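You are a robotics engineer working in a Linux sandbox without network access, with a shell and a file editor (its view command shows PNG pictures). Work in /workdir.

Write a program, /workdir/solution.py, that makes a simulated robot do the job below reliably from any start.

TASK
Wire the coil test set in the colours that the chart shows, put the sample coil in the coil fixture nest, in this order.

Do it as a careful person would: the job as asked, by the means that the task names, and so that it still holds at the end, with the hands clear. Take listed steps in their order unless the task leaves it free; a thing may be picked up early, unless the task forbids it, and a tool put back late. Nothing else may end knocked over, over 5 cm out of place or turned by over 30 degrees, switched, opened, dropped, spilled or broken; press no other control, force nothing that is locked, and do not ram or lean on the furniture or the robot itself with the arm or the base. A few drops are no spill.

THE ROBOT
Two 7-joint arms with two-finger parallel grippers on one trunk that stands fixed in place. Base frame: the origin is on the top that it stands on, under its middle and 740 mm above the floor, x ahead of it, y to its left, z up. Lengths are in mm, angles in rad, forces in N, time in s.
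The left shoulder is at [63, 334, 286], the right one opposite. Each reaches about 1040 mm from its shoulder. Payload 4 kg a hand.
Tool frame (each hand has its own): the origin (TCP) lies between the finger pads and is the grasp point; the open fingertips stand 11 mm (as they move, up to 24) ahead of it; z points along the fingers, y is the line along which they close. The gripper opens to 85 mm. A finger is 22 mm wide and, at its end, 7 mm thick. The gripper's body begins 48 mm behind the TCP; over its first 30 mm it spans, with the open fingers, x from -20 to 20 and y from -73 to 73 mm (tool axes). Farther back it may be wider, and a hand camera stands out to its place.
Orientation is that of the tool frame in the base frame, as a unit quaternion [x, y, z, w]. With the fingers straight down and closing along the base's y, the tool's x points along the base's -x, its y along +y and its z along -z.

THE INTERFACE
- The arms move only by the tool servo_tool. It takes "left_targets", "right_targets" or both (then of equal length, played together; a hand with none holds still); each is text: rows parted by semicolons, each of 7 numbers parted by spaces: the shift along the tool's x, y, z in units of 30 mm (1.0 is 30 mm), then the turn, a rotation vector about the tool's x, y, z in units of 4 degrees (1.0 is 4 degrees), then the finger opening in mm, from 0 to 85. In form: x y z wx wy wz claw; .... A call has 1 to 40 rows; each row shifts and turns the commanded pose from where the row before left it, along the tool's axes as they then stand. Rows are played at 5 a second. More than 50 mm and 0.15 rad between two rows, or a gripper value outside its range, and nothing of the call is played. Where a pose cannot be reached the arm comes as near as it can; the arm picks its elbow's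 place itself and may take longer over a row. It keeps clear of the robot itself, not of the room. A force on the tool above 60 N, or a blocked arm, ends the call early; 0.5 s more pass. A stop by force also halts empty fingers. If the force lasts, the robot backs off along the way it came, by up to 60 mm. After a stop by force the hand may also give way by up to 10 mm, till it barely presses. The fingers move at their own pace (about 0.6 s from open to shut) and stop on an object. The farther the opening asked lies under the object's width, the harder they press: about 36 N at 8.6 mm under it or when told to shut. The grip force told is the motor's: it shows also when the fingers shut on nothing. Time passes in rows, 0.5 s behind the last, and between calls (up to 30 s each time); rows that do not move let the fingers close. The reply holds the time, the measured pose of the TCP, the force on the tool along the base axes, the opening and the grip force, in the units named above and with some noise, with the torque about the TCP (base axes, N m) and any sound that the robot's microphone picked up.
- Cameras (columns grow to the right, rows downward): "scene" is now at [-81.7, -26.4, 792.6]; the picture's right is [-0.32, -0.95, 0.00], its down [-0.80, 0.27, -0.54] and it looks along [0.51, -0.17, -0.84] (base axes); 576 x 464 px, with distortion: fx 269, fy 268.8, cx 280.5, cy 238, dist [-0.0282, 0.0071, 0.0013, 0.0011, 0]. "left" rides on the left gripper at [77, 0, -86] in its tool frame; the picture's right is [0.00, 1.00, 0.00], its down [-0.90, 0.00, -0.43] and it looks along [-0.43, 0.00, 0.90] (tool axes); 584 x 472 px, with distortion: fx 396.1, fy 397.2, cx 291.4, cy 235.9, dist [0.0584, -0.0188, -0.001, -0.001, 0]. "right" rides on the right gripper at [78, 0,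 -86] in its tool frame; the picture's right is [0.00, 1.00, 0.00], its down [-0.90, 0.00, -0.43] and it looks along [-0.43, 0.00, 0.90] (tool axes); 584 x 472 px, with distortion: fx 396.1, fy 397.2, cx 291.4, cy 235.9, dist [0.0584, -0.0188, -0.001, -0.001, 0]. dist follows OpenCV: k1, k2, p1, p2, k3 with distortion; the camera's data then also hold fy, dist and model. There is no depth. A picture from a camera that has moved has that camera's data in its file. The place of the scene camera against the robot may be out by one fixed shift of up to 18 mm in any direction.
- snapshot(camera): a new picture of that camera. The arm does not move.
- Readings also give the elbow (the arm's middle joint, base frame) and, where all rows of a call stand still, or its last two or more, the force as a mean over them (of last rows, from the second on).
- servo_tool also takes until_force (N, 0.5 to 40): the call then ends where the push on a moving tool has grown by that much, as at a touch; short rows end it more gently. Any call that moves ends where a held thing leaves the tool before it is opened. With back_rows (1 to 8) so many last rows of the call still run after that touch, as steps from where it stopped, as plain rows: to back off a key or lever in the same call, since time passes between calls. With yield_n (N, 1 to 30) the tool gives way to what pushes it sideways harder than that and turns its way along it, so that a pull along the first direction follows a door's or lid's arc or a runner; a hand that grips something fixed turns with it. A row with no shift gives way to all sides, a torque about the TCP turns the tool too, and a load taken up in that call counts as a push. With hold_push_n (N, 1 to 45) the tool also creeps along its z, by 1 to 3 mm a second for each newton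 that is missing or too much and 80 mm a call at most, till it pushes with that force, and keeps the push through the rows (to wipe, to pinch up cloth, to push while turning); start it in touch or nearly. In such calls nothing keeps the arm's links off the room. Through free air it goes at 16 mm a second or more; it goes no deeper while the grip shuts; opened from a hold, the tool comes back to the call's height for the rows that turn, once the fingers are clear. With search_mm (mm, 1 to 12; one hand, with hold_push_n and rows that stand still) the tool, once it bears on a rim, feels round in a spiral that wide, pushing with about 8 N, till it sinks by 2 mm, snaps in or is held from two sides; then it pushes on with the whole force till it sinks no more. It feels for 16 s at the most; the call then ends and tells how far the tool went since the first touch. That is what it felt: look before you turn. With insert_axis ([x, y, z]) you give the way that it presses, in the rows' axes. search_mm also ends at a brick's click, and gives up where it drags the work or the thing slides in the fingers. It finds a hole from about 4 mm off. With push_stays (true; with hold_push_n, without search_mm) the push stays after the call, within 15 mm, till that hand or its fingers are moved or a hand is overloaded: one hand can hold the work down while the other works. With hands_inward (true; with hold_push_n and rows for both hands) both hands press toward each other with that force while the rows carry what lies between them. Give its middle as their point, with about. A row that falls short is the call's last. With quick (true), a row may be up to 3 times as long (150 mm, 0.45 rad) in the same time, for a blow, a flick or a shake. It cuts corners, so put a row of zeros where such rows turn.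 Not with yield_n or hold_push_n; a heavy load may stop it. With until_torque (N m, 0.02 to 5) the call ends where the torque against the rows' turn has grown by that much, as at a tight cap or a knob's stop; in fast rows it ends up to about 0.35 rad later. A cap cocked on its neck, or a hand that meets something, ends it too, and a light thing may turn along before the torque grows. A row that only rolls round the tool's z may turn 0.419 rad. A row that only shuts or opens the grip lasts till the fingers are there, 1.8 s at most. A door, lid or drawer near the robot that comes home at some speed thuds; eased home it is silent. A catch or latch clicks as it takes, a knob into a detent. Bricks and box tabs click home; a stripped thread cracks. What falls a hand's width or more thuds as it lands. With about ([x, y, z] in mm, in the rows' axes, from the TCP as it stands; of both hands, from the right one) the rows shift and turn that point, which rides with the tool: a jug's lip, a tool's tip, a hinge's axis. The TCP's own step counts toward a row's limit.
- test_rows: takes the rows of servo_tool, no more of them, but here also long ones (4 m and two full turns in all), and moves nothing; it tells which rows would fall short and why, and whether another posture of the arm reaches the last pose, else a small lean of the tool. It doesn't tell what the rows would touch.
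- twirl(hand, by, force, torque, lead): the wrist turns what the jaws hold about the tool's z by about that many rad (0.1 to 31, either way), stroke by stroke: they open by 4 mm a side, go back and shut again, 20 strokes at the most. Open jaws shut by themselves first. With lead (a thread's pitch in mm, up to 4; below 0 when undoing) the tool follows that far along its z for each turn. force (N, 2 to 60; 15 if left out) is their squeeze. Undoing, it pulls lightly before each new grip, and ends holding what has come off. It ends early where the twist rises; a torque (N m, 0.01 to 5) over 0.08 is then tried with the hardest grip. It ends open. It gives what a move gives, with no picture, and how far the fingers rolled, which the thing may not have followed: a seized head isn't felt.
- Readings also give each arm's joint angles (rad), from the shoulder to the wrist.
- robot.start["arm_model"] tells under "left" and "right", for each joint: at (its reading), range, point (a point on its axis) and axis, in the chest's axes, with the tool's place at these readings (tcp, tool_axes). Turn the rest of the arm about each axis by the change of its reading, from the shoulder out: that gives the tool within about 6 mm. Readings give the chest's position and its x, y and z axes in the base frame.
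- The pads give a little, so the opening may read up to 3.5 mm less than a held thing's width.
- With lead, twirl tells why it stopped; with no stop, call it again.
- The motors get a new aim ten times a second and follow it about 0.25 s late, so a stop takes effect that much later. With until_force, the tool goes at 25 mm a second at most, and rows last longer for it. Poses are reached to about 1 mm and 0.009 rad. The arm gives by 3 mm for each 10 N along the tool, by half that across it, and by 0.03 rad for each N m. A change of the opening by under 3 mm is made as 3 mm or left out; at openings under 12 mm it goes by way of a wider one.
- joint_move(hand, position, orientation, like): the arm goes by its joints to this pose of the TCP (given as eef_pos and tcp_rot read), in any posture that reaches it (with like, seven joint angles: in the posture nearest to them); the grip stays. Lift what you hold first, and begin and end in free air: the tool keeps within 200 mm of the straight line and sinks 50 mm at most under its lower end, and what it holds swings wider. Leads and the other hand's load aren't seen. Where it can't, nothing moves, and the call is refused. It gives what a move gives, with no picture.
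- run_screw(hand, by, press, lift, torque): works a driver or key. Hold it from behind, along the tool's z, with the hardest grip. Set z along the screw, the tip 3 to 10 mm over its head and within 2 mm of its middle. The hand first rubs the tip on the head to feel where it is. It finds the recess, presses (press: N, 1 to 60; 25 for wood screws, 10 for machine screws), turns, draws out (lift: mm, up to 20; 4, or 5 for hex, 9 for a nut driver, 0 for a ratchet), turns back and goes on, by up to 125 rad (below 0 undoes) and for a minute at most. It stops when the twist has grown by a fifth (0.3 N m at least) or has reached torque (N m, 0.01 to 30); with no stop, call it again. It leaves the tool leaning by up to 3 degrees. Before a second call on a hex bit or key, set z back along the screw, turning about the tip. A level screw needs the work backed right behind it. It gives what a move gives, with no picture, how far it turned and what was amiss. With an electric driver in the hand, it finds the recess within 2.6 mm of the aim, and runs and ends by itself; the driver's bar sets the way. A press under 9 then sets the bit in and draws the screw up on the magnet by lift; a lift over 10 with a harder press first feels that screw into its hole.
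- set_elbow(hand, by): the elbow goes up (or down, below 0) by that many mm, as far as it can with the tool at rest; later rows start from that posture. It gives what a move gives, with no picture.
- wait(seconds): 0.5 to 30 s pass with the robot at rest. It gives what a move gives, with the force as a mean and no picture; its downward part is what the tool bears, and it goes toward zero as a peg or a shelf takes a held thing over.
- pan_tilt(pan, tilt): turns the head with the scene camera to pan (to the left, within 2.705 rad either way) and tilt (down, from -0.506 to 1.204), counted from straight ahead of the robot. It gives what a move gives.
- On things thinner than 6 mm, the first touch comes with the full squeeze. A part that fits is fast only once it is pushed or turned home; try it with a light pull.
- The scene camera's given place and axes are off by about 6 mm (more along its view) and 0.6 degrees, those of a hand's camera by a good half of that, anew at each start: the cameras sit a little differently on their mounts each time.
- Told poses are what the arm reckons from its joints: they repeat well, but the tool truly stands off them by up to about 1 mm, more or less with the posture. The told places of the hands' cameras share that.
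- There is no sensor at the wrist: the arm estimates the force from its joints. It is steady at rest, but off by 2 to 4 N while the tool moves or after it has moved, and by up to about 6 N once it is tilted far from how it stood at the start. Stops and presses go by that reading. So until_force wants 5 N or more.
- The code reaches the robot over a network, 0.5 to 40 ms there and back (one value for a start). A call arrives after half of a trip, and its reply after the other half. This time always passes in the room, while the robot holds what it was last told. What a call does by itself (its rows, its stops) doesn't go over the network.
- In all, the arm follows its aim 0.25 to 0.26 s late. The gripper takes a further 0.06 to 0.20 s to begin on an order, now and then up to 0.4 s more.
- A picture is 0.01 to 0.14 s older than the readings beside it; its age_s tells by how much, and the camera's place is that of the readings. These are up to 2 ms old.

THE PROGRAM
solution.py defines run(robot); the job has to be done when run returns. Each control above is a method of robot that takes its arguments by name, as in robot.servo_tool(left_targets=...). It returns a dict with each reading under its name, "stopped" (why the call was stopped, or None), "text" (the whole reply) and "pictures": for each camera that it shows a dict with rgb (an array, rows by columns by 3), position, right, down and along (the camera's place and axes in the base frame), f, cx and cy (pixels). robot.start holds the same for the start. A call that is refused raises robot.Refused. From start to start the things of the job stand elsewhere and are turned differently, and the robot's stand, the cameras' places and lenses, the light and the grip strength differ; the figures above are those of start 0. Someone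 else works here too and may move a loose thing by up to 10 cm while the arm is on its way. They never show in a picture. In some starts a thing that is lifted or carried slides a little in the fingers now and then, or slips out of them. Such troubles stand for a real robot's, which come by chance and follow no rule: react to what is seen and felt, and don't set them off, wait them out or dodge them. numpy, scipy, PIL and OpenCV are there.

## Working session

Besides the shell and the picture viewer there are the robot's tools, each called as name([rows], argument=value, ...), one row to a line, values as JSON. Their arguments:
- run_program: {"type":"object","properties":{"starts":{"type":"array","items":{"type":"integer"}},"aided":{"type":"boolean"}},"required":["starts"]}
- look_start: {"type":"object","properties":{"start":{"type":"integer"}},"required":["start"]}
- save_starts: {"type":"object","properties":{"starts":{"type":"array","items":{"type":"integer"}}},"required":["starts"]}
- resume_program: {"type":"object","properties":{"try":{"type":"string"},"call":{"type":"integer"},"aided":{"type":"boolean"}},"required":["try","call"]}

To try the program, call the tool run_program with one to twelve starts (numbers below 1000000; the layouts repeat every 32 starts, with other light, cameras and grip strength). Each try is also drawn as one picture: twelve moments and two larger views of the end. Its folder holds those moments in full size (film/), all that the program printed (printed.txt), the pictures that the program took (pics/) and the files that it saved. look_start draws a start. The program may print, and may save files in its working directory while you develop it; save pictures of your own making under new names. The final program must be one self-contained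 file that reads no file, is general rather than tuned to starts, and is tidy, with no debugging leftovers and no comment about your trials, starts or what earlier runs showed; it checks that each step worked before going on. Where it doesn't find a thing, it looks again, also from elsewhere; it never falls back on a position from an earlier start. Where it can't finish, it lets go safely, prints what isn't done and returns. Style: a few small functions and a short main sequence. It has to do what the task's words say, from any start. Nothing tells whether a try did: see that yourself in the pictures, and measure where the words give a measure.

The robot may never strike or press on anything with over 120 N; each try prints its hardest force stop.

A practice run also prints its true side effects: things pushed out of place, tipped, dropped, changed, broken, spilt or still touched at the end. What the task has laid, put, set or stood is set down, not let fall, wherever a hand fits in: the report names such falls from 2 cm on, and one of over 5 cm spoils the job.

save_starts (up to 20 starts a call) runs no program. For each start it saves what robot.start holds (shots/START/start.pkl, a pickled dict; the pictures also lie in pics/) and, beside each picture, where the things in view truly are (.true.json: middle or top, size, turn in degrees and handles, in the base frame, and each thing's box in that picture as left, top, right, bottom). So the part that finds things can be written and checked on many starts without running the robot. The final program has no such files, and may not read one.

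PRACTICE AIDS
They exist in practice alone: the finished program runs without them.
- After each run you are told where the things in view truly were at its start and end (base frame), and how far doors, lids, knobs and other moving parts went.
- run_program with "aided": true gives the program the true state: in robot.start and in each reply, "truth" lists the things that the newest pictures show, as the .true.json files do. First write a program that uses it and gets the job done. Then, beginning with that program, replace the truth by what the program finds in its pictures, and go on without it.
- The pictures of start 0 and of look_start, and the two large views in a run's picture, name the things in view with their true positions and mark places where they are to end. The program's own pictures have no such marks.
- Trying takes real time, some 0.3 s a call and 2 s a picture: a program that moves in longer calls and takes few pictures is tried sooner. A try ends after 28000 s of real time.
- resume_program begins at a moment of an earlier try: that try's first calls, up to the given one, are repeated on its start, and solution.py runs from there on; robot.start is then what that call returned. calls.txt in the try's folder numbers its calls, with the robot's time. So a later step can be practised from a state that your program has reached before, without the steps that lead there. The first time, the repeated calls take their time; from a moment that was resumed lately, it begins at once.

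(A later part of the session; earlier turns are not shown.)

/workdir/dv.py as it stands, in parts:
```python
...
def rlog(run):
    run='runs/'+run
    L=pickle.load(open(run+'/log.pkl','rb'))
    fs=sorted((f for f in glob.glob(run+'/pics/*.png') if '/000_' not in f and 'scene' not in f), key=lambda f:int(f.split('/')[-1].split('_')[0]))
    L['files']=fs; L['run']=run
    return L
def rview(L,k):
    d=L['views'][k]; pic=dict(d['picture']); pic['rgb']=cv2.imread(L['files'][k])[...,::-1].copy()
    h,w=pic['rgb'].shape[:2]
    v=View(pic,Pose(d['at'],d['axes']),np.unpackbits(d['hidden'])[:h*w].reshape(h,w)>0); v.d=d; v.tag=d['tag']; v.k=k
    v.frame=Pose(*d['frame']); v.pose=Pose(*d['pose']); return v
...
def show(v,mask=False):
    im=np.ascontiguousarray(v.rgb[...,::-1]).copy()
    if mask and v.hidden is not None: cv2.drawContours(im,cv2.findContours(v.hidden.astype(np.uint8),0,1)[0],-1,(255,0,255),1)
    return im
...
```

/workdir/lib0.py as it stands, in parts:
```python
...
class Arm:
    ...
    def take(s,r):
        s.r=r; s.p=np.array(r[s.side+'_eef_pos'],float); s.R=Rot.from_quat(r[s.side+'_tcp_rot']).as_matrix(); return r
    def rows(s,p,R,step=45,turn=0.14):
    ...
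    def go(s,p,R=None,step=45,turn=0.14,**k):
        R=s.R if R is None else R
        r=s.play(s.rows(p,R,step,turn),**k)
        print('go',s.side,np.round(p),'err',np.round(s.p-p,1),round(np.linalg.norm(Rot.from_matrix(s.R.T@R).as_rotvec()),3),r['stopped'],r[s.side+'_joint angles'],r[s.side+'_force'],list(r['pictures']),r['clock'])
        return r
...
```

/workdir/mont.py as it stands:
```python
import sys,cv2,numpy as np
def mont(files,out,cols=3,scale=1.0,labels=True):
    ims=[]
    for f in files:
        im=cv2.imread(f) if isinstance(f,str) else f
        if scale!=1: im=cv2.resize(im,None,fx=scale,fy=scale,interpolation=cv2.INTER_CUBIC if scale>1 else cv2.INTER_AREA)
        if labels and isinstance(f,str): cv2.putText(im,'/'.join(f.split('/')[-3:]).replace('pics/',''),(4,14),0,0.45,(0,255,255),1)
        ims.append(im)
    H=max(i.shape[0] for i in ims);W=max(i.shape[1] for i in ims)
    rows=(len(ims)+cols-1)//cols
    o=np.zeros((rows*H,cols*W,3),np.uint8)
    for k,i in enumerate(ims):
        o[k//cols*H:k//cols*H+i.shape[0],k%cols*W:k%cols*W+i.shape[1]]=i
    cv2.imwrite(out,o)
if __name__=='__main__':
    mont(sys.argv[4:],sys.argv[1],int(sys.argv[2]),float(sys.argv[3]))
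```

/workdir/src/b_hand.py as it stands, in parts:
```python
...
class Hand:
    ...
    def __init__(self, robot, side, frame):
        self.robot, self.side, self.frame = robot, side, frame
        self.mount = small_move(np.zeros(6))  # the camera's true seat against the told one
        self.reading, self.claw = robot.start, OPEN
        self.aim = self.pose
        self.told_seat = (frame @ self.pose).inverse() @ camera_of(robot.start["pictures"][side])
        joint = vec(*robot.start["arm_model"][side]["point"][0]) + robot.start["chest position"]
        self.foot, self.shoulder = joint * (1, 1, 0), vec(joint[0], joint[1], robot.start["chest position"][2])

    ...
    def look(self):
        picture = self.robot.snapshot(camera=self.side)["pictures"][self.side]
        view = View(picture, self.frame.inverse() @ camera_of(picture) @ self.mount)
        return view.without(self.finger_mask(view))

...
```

View /workdir/v/a.png

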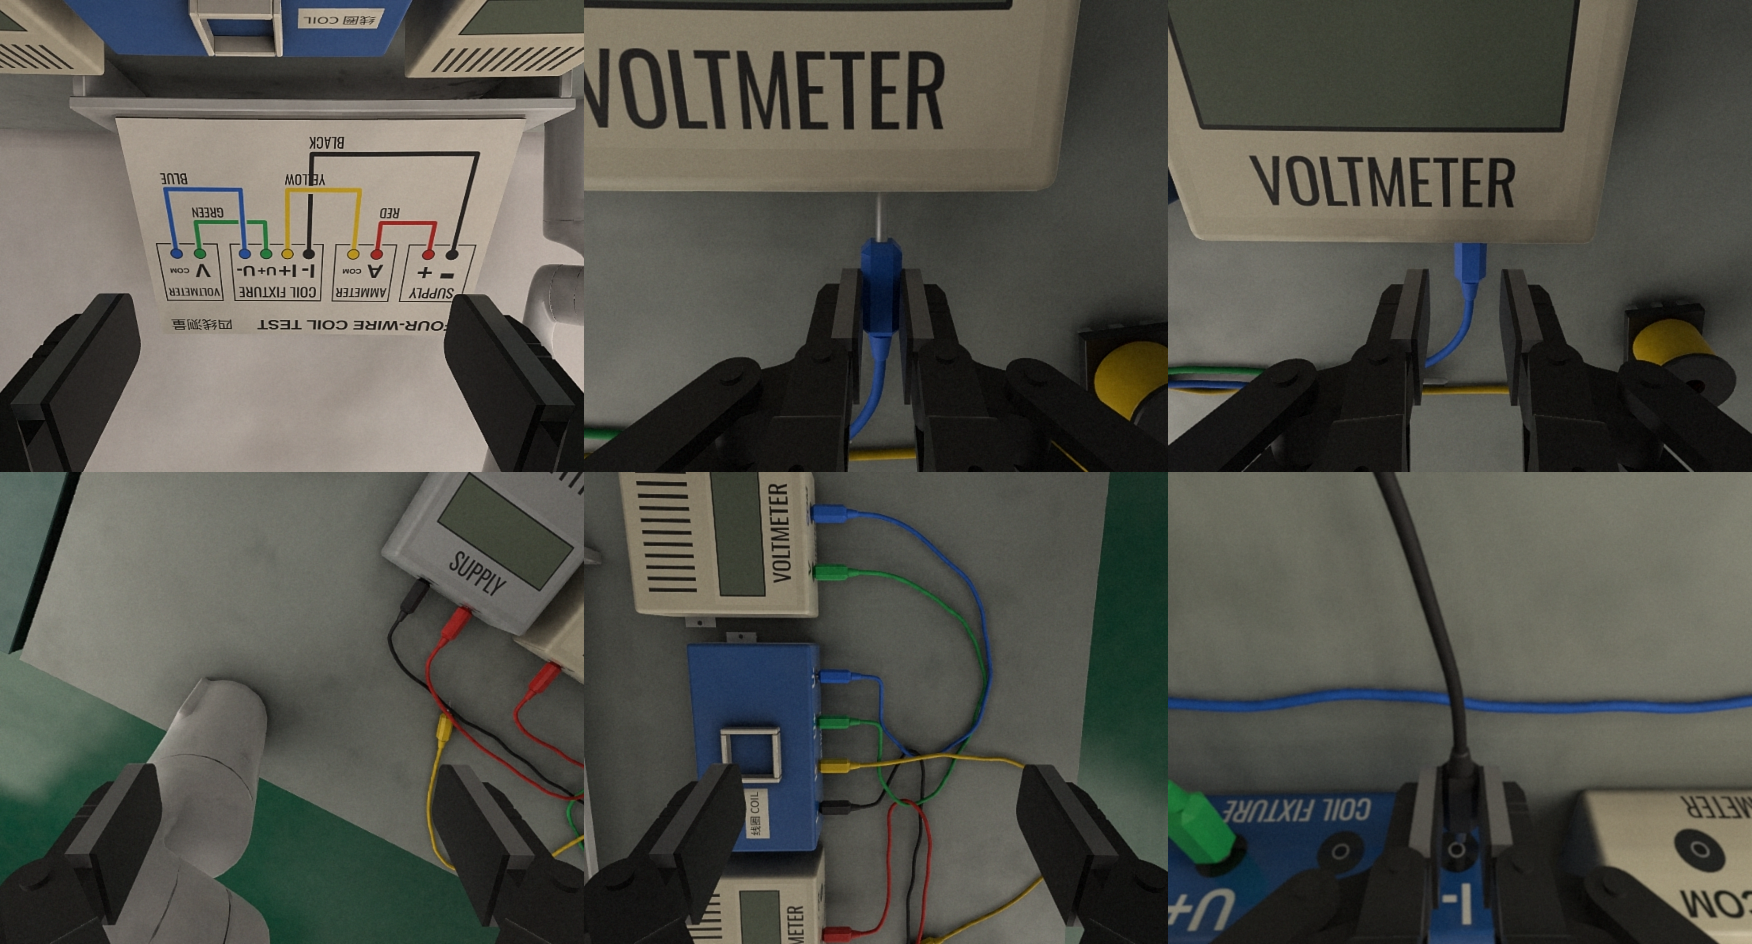

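```bash
cd /workdir; cat > t2.py <<'E'
from dv import *
def dump(L,a,b,side):
    for k in range(a,b+1):
        n,kw,r=L['calls'][k-1]
        if isinstance(r,str): print(k,n,'REFUSED',r[:200],np.round(kw.get('position',0))); continue
        if n=='snapshot': print(k,n); continue
        t=r['text']; print(k,n,np.round(kw.get('position',0)),r['clock'],r[side+'_eef_pos'],r[side+'_joint angles'],r['stopped'],t[t.find('head pan')+32:][:230].replace('\n',' | '))
L=rlog('011_start0'); dump(L,37,45,'right')
L=rlog('011_start25'); dump(L,697,703,'left')
L5=rlog('011_start5'); mont([show(rview(L5,k),1) for k in (11,12,13)]+[show(rview(L,k),1) for k in (11,12,13)],'v/a.png',3,0.8)
E
python3 t2.py
```

```text
37 joint_move REFUSED it found no way there; nothing moved [505.  -5. 179.]
38 servo_tool 0 50.1 [500.8, -36.5, 181.0] [0.597, 0.579, 0.197, 1.51, -0.356, 1.025, -1.449] None 
39 servo_tool 0 50.8 [500.8, -36.6, 181.0] [0.597, 0.579, 0.197, 1.51, -0.356, 1.025, -1.449] None 
40 joint_move REFUSED it found no way there; nothing moved [498.   7. 218.]
41 servo_tool 0 51.5 [500.8, -36.6, 181.0] [0.597, 0.579, 0.197, 1.51, -0.356, 1.025, -1.449] None 
42 joint_move REFUSED it found no way there; nothing moved [560.   8. 218.]
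43 servo_tool 0 52.2 [500.8, -36.5, 181.0] [0.597, 0.579, 0.197, 1.51, -0.356, 1.025, -1.449] None 
44 servo_tool 0 53.0 [500.8, -36.6, 181.0] [0.597, 0.579, 0.197, 1.51, -0.356, 1.025, -1.449] None 
45 joint_move REFUSED it found no way there; nothing moved [509. -11. 229.]
697 servo_tool 0 1388.1 [357.9, 153.9, 201.0] [-1.569, -0.557, -1.866, 1.92, -0.312, 1.049, -1.358] None 
698 joint_move REFUSED it found no way there; nothing moved [478. 105. 170.]
699 servo_tool 0 1388.8 [357.9, 153.9, 201.0] [-1.569, -0.555, -1.866, 1.92, -0.312, 1.049, -1.358] None 
700 joint_move REFUSED it found no way there; nothing moved [440. 114. 170.]
701 servo_tool 0 1389.6 [357.9, 153.9, 201.0] [-1.569, -0.555, -1.866, 1.92, -0.312, 1.049, -1.358] None 
702 joint_move REFUSED it found no way there; nothing moved [468. 121. 170.]
703 servo_tool 0 1390.3 [357.9, 153.9, 201.0] [-1.569, -0.555, -1.866, 1.92, -0.312, 1.049, -1.358] None 
```

View /workdir/v/a.png

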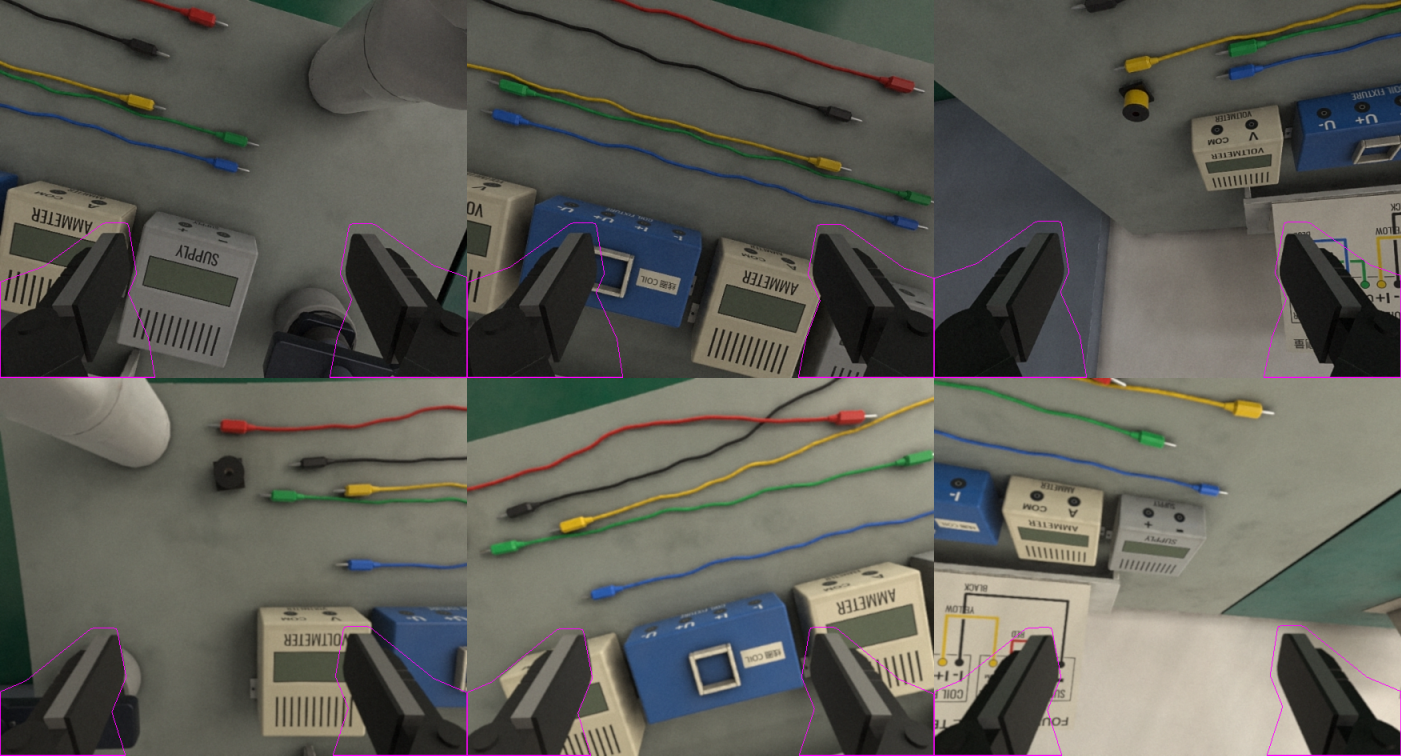

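```bash
cd /workdir; ls; ls runs; wc -l src/* dev/*; cat build.sh; cat src/a_base.py src/b_hand.py
```

```text
__pycache__
build.sh
cal0.pkl
cal0.py
cam0.py
dev
dv.py
kin0.py
lib0.py
mont.py
pics
runs
said.py
shots
solution.py
src
start0
t.py
t2.py
v
003_start17
004_start0
005_start0
006_start0
007_start0
008_start12
008_start26
008_start4
009_start26
009_start4
010_start12
010_start17
010_start2
010_start25
010_start8
010_start9
011_start0
011_start25
011_start5
  249 src/a_base.py
  208 src/b_hand.py
  117 src/c_setup.py
  186 src/d_sight.py
  165 src/e_survey.py
   93 src/f_plan.py
  108 src/g_wire.py
   12 src/z_main.py
   37 dev/collect.py
   38 dev/log.py
   20 dev/run.py
 1233 total
#!/bin/bash
# build.sh [devfile...]: concatenates the sources and optional dev hooks into solution.py
cd /workdir; cat src/*.py "$@" > solution.py; python3 -m py_compile solution.py
"""Wires the coil test set as its chart shows, then puts the sample coil in the fixture's nest.

The arm on the side of the leads does the work. Places are given in the bench frame: x runs along
the row of sockets from left to right, y points into the sockets, z is the height over the bench.
"""
from dataclasses import dataclass, replace
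from functools import cache, cached_property
from itertools import combinations, product

import cv2
import numpy as np
from scipy import ndimage
from scipy.optimize import least_squares, minimize
from scipy.spatial.transform import Rotation

UP = np.array([0.0, 0.0, 1.0])
INWARD = np.array([0.0, 1.0, 0.0])
COLOURS = ("red", "yellow", "green", "blue", "black")
HUES = {"red": 0.0, "yellow": 48.0, "green": 133.0, "blue": 220.0}
CASE_TOP = 64.0  # height of the instruments
OPEN = 85.0
SHUT = 0.0
TRAVEL_Z = 170.0  # the empty hand changes its posture at this height or above


class Unfinished(Exception):
    """The job can't be taken any further."""


# ---------------------------------------------------------------- geometry

def vec(*values):
    return np.array(values, float)


def norm(vector):
    return np.linalg.norm(vector, axis=-1)


def turn(vector):
    """Rotation matrix of a rotation vector."""
    return cv2.Rodrigues(np.asarray(vector, float))[0]


def turn_between(first, second):
    """Rotation vector, in the first frame's axes, that leads to the second frame."""
    return Rotation.from_matrix(first.T @ second).as_rotvec()


def level(heading):
    return vec(np.cos(heading), np.sin(heading), 0.0)


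def heading_of(vector):
    return np.arctan2(vector[1], vector[0])


def wrap(angle, period=2 * np.pi):
    return (angle + period / 2) % period - period / 2


def disc(diameter):
    return cv2.getStructuringElement(cv2.MORPH_ELLIPSE, (diameter, diameter))


def opened(mask, diameter):
    return cv2.morphologyEx(mask.astype(np.uint8), cv2.MORPH_OPEN, disc(diameter)) > 0


def grown(mask, diameter):
    return cv2.dilate(mask.astype(np.uint8), disc(diameter)) > 0


def largest_blob(mask):
    labels, count = ndimage.label(mask)
    return labels == 1 + np.argmax(np.bincount(labels.ravel())[1:]) if count else mask


def attitude(heading, lean=0.0, roll=0.0, flipped=False):
    """Tool axes with the fingers down, leaning forward along a heading and rolled about it (rad).

    The camera is behind the fingers and looks ahead; flipped, it is ahead and looks back.
    """
    ahead = level(heading)
    z = np.sin(lean) * ahead - np.cos(lean) * UP
    x = (np.cos(lean) * ahead + np.sin(lean) * UP) * (1 if flipped else -1)
    return turn(roll * ahead) @ np.column_stack([x, np.cross(z, x), z])


@dataclass
class Pose:
    at: np.ndarray
    axes: np.ndarray

    def __call__(self, points):
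        """Points of this frame, in the outer frame."""
        return self.at + np.asarray(points, float) @ self.axes.T

    def __matmul__(self, other):
        return Pose(self(other.at), self.axes @ other.axes)

    def __add__(self, shift):
        return Pose(self.at + shift, self.axes)

    def __sub__(self, shift):
        return self + -shift

    def inverse(self):
        return Pose(-self.at @ self.axes, self.axes.T)

    def toward(self, other, share):
        return Pose(self.at + share * (other.at - self.at),
                    self.axes @ turn(share * turn_between(self.axes, other.axes)))

    def at_height(self, z):
        return self + (z - self.at[2]) * UP


def small_move(values):
    """Pose of a shift (mm) followed by a rotation vector."""
    return Pose(np.asarray(values[:3], float), turn(values[3:6]))


def lattice(*values):
    """All points whose coordinates are taken from the given lists."""
    return np.array(list(product(*values)), float)


def circle(radius, z, count=36):
    return np.array([radius * level(2 * np.pi * k / count) + z * UP for k in range(count)])


def climb(score, start, steps):
    """The values near `start` with the highest score."""
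    best = vec(*start)
    for scale in (1.0, 0.5):
        simplex = np.vstack([best, best + scale * np.diag(steps)])
        best = minimize(lambda values: -score(values), best, method="Nelder-Mead",
                        options=dict(initial_simplex=simplex, xatol=0.02, fatol=1e-4, maxfev=250)).x
    return best


class Grid:
    """A raster on a plane: a corner, and the steps from column to column and from row to row."""

    def __init__(self, corner, across, down, columns, rows):
        self.corner, self.across, self.down = vec(*corner), vec(*across), vec(*down)
        self.shape, self.step = (int(rows), int(columns)), norm(self.across)

    @classmethod
    def flat(cls, low, high, z, step):
        return cls((low[0], low[1], z), (step, 0, 0), (0, step, 0),
                   (high[0] - low[0]) / step, (high[1] - low[1]) / step)

    def point(self, row, column):
        return self.corner + np.multiply.outer(row, self.down) + np.multiply.outer(column, self.across)

    def points(self):
        return self.point(*np.indices(self.shape))

    def cells(self, points):
        """Row and column indices of the cells nearest to the points."""
        offset = (np.asarray(points) - self.corner) / self.step ** 2
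        return tuple(np.clip(np.rint(offset @ axis).astype(int), 0, size - 1)
                     for axis, size in zip((self.down, self.across), self.shape))


class View:
    """A picture with the pose of its camera, and the pixels that are left out of account."""

    def __init__(self, picture, camera, hidden=None):
        self.picture, self.camera, self.rgb = picture, camera, picture["rgb"]
        self.hidden = np.zeros(self.rgb.shape[:2], bool) if hidden is None else hidden

    def without(self, mask):
        return View(self.picture, self.camera, self.hidden | mask)

    def project(self, points):
        local = self.camera.inverse()(points)
        flat = np.clip(local[..., :2] / np.maximum(local[..., 2:], 1.0), -1.5, 1.5)
        x, y, pic = flat[..., 0], flat[..., 1], self.picture
        k1, k2, p1, p2, k3 = pic.get("dist", np.zeros(5))
        r2 = x * x + y * y
        gain = 1 + r2 * (k1 + r2 * (k2 + r2 * k3))
        column = x * gain + 2 * p1 * x * y + p2 * (r2 + 2 * x * x)
        row = y * gain + 2 * p2 * x * y + p1 * (r2 + 2 * y * y)
        return np.stack([pic["cx"] + pic["f"] * column, pic["cy"] + pic.get("fy", pic["f"]) * row], -1)

    def sample(self, image, points):
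        """Values of a picture-sized image at a list or raster of points in space; 0 outside the picture."""
        pixels = np.float32(self.project(points))
        values = cv2.remap(np.asarray(image, np.float32), pixels.reshape(-1, *pixels.shape[-2:]), None,
                           cv2.INTER_LINEAR)
        return values.reshape(pixels.shape[:-1] + image.shape[2:])

    def sees(self, points):
        return self.sample(self.free, points) > 0.99

    def rays(self):
        """The direction in which each pixel looks."""
        pic = self.picture
        lens = np.array([[pic["f"], 0, pic["cx"]], [0, pic.get("fy", pic["f"]), pic["cy"]], [0, 0, 1]])
        pixels = np.float32(np.indices(self.hidden.shape)[::-1].reshape(2, -1).T)
        flat = cv2.undistortPoints(pixels[:, None], lens, vec(*pic.get("dist", np.zeros(5))))
        return np.insert(flat.reshape(*self.hidden.shape, 2), 2, 1.0, axis=-1) @ self.camera.axes.T

    def box(self, low, high):
        """Mask of the pixels that show an upright box."""
        spans = (np.array([low, high]) - self.camera.at)[:, None, None] / (self.rays() + 1e-9)
        return np.maximum(spans.min(0).max(-1), 0) < spans.max(0).min(-1)

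    def outline(self, points):
        """Mask of the pixels covered by the convex hull of some points in space."""
        mask = np.zeros(self.rgb.shape[:2], np.uint8)
        cv2.fillConvexPoly(mask, cv2.convexHull(np.rint(self.project(points)).astype(np.int32)), 1)
        return mask > 0

    @cached_property
    def free(self):
        return np.float32(~self.hidden)

    @cached_property
    def hsv(self):
        """Hue, saturation and value, with the grey parts made neutral and of value 1."""
        rgb = cv2.GaussianBlur(np.float32(self.rgb), (0, 0), 0.7)
        grey = (np.ptp(rgb, axis=-1) < 0.27 * rgb.max(-1)) & (rgb.max(-1) > 45) & ~self.hidden
        rgb /= np.median(rgb[grey], axis=0) if grey.any() else 100.0
        return cv2.split(cv2.cvtColor(rgb, cv2.COLOR_RGB2HSV))

    @cached_property
    def shade(self):
        """The brightness against that of the surroundings."""
        levels = np.uint8(np.clip(100 * np.where(self.hidden, 1.0, self.hsv[2]), 5, 255))
        window = int(24 * self.picture["f"] / max(self.camera.at[2], 100)) | 1  # 96 mm of the bench
        around = cv2.blur(np.float32(cv2.medianBlur(levels[::4, ::4].copy(), window)), (3, 3))
        return 100 * self.hsv[2] / cv2.resize(around, levels.shape[::-1])

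    @cached_property
    def inks(self):
        """For each colour, how strongly each pixel shows it, from 0 to 1."""
        hue, saturation, value = self.hsv
        vivid = np.clip(np.minimum(saturation / 0.5 - 0.35, saturation * value / 0.35), 0, 1)
        inks = {colour: vivid * np.clip(3.5 - np.abs(wrap(hue - own, 360)) / 7, 0, 1) for colour, own in HUES.items()}
        inks["black"] = np.clip((0.85 - self.shade) / 0.5, 0, 1) * np.clip(1 - 2 * cv2.dilate(vivid, disc(3)), 0, 1)
        return {colour: ink * self.free for colour, ink in inks.items()}


def camera_of(picture):
    return Pose(vec(*picture["position"]), np.column_stack([picture[k] for k in ("right", "down", "along")]))


# ---------------------------------------------------------------- the arm

UPPER_ARM, FOREARM, WRIST_TO_TCP = 421.0, 314.5, 309.5
JOINT_LIMITS = vec(2.9, 2.1, 2.6, 2.47, 2.5, 1.95, 2.9)  # a little inside the true ones
SWIVELS = np.radians(np.arange(-60, 61, 10))
FINGER_HALF_WIDTH = 11.0
FINGER_THICKNESS = 7.5
# Sections through a finger and its links: distance from the tip, half width, thickness.
FINGER_SECTIONS = ((0, 11, 7.5), (18, 11, 8.5), (30, 12, 17), (42, 14, 28), (52, 19, 33))


def tip_reach(opening):
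    """How far the fingertips stand ahead of the TCP at an opening."""
    return np.sqrt(57.5 ** 2 - (opening / 2 - 5.7) ** 2) - 33.2


def finger_sections(opening, side):
    """Corners of each section through one finger, in tool axes."""
    return [lattice((-half, half), (side * opening / 2, side * (opening / 2 + thick)),
                        (tip_reach(opening) - back,)) for back, half, thick in FINGER_SECTIONS]


@cache
def hand_points(opening):
    """Points on the outside of the fingers, the gripper's body and the camera, in tool axes."""
    parts = []
    for side in (-1, 1):
        sections = finger_sections(opening, side) + [lattice((-19, 19), (side * 20, side * 67), (-66,))]
        parts += [a + share * (b - a) for a, b in zip(sections, sections[1:]) for share in (0, 0.33, 0.67)]
    parts.append(lattice((-20, 0, 20), (-67, -33, 0, 33, 67), (-66, -85)))
    parts.append(lattice((-40, 0, 40), (-44, 0, 44), (-85, -140)))
    parts.append(lattice((60, 96), (-22, 0, 22), (-78, -115)))
    return np.vstack(parts)


def euler_zyz(matrices):
    """Angles of z-y-z turns, the middle one positive, for a stack of rotation matrices."""
    return (np.arctan2(matrices[:, 1, 2], matrices[:, 0, 2]), np.arccos(np.clip(matrices[:, 2, 2], -1, 1)),
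            np.arctan2(matrices[:, 2, 1], -matrices[:, 2, 0]))


def postures(shoulder, mirror, pose):
    """Joint angles that reach a pose (base frame) for each swivel of the elbow, and the strain of each."""
    line = pose((0, 0, -WRIST_TO_TCP)) - shoulder
    span = norm(line)
    if not 230 < span < UPPER_ARM + FOREARM - 5:
        return np.zeros((len(SWIVELS), 7)), np.full(len(SWIVELS), np.inf)
    line = line / span
    side = np.cross(UP, line) / norm(np.cross(UP, line))
    hinge = np.outer(np.cos(SWIVELS), side) + np.outer(np.sin(SWIVELS), np.cross(line, side))
    rise = np.arccos((UPPER_ARM ** 2 + span ** 2 - FOREARM ** 2) / (2 * UPPER_ARM * span))
    upper = np.cos(rise) * line + np.sin(rise) * np.cross(line, hinge)
    fore = (span * line - UPPER_ARM * upper) / FOREARM
    q1, q2, q3 = euler_zyz(np.stack([np.cross(hinge, upper), hinge, upper], -1))
    back = np.abs(q3) > 2.0
    q1, q2, q3 = wrap(q1 + np.pi * back), np.where(back, -q2, q2), wrap(q3 + np.pi * back)
    q4 = np.arccos(np.sum(upper * fore, -1))
    q5, q6, q7 = euler_zyz(np.stack([np.cross(hinge, fore), hinge, fore], 1) @ (pose.axes * (-1, -1, 1)))
    joints = np.column_stack([mirror * q1, q2, -mirror * q3, q4, -mirror * q5, q6, -mirror * q7])
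    margins = np.column_stack([JOINT_LIMITS - np.abs(joints), q6 - 0.25, upper[:, 2] - 0.05])
    strain = SWIVELS ** 2 + np.sum(np.clip(1 - margins / 0.3, 0, None) ** 2, -1)
    return joints, np.where(margins.min(-1) < 0, np.inf, strain)


class Hand:
    """One arm with its gripper and camera. Poses are given in `frame`."""

    def __init__(self, robot, side, frame):
        self.robot, self.side, self.frame = robot, side, frame
        self.mount = small_move(np.zeros(6))  # the camera's true seat against the told one
        self.reading, self.claw = robot.start, OPEN
        self.aim = self.pose
        self.told_seat = (frame @ self.pose).inverse() @ camera_of(robot.start["pictures"][side])
        joint = vec(*robot.start["arm_model"][side]["point"][0]) + robot.start["chest position"]
        self.foot, self.shoulder = joint * (1, 1, 0), vec(joint[0], joint[1], robot.start["chest position"][2])

    def read(self, name):
        return self.reading[f"{self.side}_{name}"]

    @property
    def pose(self):
        told = Pose(vec(*self.read("eef_pos")), Rotation.from_quat(self.read("tcp_rot")).as_matrix())
        return self.frame.inverse() @ told

    @property
    def width(self):
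        return self.read("gripper_width")

    def shift_frame(self, change):
        self.frame, self.aim = self.frame @ change, change.inverse() @ self.aim

    def plan(self, *poses):
        """The strain of passing through some poses, and the best joint angles for the first."""
        total, first, last = 0.0, None, None
        for pose in poses:
            joints, strain = postures(self.shoulder, 1 if self.side == "right" else -1, self.frame @ pose)
            if last is not None:
                strain = np.where(np.abs(joints - last)[:, [0, 4, 6]].max(-1) < 2.2, strain, np.inf)
            last = joints[np.argmin(strain)]
            total, first = max(total, strain.min()), last if first is None else first
            if total == np.inf:
                break
        return total, first

    def rows(self, poses, step):
        """Rows that lead from the present aim through the poses, `step` mm at a time at most."""
        rows, last = [], self.aim
        for pose in poses:
            spin = turn_between(last.axes, pose.axes)
            count = int(np.ceil(max(norm(pose.at - last.at) / step, norm(spin) / min(0.14, step / 200), 0.5)))
            for k in range(count):
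                shift = (pose.at - last.at) @ last.toward(pose, k / count).axes
                rows.append([*shift / count / 30, *spin / count / np.radians(4), self.claw])
            last = pose
        return rows

    def targets(self, rows):
        return {f"{self.side}_targets": "; ".join(" ".join(f"{v:.4f}" for v in row) for row in rows)}

    def play(self, rows, **options):
        """Play rows; False if the call was stopped."""
        for first in range(0, len(rows), 40):
            self.reading = self.robot.servo_tool(**self.targets(rows[first:first + 40]), **options)
            if self.reading["stopped"]:
                self.aim = self.pose
                return False
        return True

    def arrived(self, pose):
        return norm(self.pose.at - pose.at) < 4 and norm(turn_between(self.pose.axes, pose.axes)) < 0.04

    def move(self, *poses, step=40.0, **options):
        """Go through the poses on straight lines; True if the hand got to the last one."""
        if not self.play(self.rows(poses, step) + [[0] * 6 + [self.claw]], **options):
            return False
        self.aim = poses[-1] if self.arrived(poses[-1]) or options else self.pose
        return self.arrived(poses[-1])

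    def grip(self, opening):
        self.claw = opening
        self.play([[0] * 6 + [opening]])
        return self.width

    def swing(self, pose, joints):
        """Go to a pose in free air by the joints, into the posture nearest to the given one."""
        goal = self.frame @ pose
        try:
            self.reading = self.robot.joint_move(
                hand=self.side, position=goal.at.tolist(), like=joints.tolist(),
                orientation=Rotation.from_matrix(goal.axes).as_quat().tolist())
        except self.robot.Refused:
            return False
        self.aim = pose if self.arrived(pose) else self.pose
        return self.arrived(pose)

    def travel(self, pose, joints=None):
        """Take the empty hand over everything on the bench to a pose, in a good posture."""
        joints = self.plan(pose)[1] if joints is None else joints
        if np.abs(joints - self.read("joint angles")).max() < 0.9 and min(self.aim.at[2], pose.at[2]) > 80:
            if self.move(pose):
                return True
        if self.aim.at[2] < TRAVEL_Z - 5:
            self.move(self.aim.at_height(TRAVEL_Z))
        high = pose.at_height(max(pose.at[2], TRAVEL_Z))
        if not self.swing(high, joints) and not self.move(high):
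            return False
        return self.move(pose)

    def look(self):
        picture = self.robot.snapshot(camera=self.side)["pictures"][self.side]
        view = View(picture, self.frame.inverse() @ camera_of(picture) @ self.mount)
        return view.without(self.finger_mask(view))

    def finger_mask(self, view):
        hidden = np.zeros(view.rgb.shape[:2], bool)
        for side in (-1, 1):
            sections = finger_sections(self.width, side) + [lattice((-19, 19), (side * 20, side * 75), (-45,))]
            hidden |= view.outline(self.pose(np.vstack(sections[:3])))
            hidden |= view.outline(self.pose(np.vstack(sections[1:])))
        return grown(hidden, 9)

    def camera_seat(self):
        """The camera's pose in tool axes."""
        return self.told_seat @ self.mount

    def facing(self, point, axes, distance, dip=0.0):
        """The tool pose that shows a point at a distance, `dip` rad under the picture's middle."""
        return Pose(point - axes @ self.camera_seat()(distance * vec(0, np.sin(dip), np.cos(dip))), axes)

    def look_from(self, eye, point, headings=range(0, 360, 30)):
        """A picture of a point from a place, or from as near to that place as the arm gets; or None."""
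        choices, seat, sight = [], self.camera_seat(), (point - eye) / norm(point - eye)
        for heading, lean in product(np.radians(headings), np.radians(range(-70, 41, 11))):
            axes = attitude(heading, lean)
            ahead = axes @ seat.axes @ vec(0, -0.12, 0.99)
            off = np.arccos(np.clip(ahead @ sight, -1, 1))
            line = sight if off < 0.3 else ahead + 0.3 / off * (sight - ahead)
            pose = Pose(point - norm(point - eye) * line / norm(line) - axes @ seat.at, axes)
            strain, joints = self.plan(pose)
            if pose(hand_points(self.claw))[:, 2].min() > 80 and pose((0, 0, -WRIST_TO_TCP))[1] < 130:
                effort = 0.4 * np.abs(joints - self.read("joint angles")).max()
                choices.append((strain + effort + off + 6 * max(off - 0.3, 0), pose, joints))
        for cost, pose, joints in sorted(choices, key=lambda choice: choice[0])[:3]:
            if cost < np.inf and self.travel(pose, joints):
                return self.look()
        return None
```

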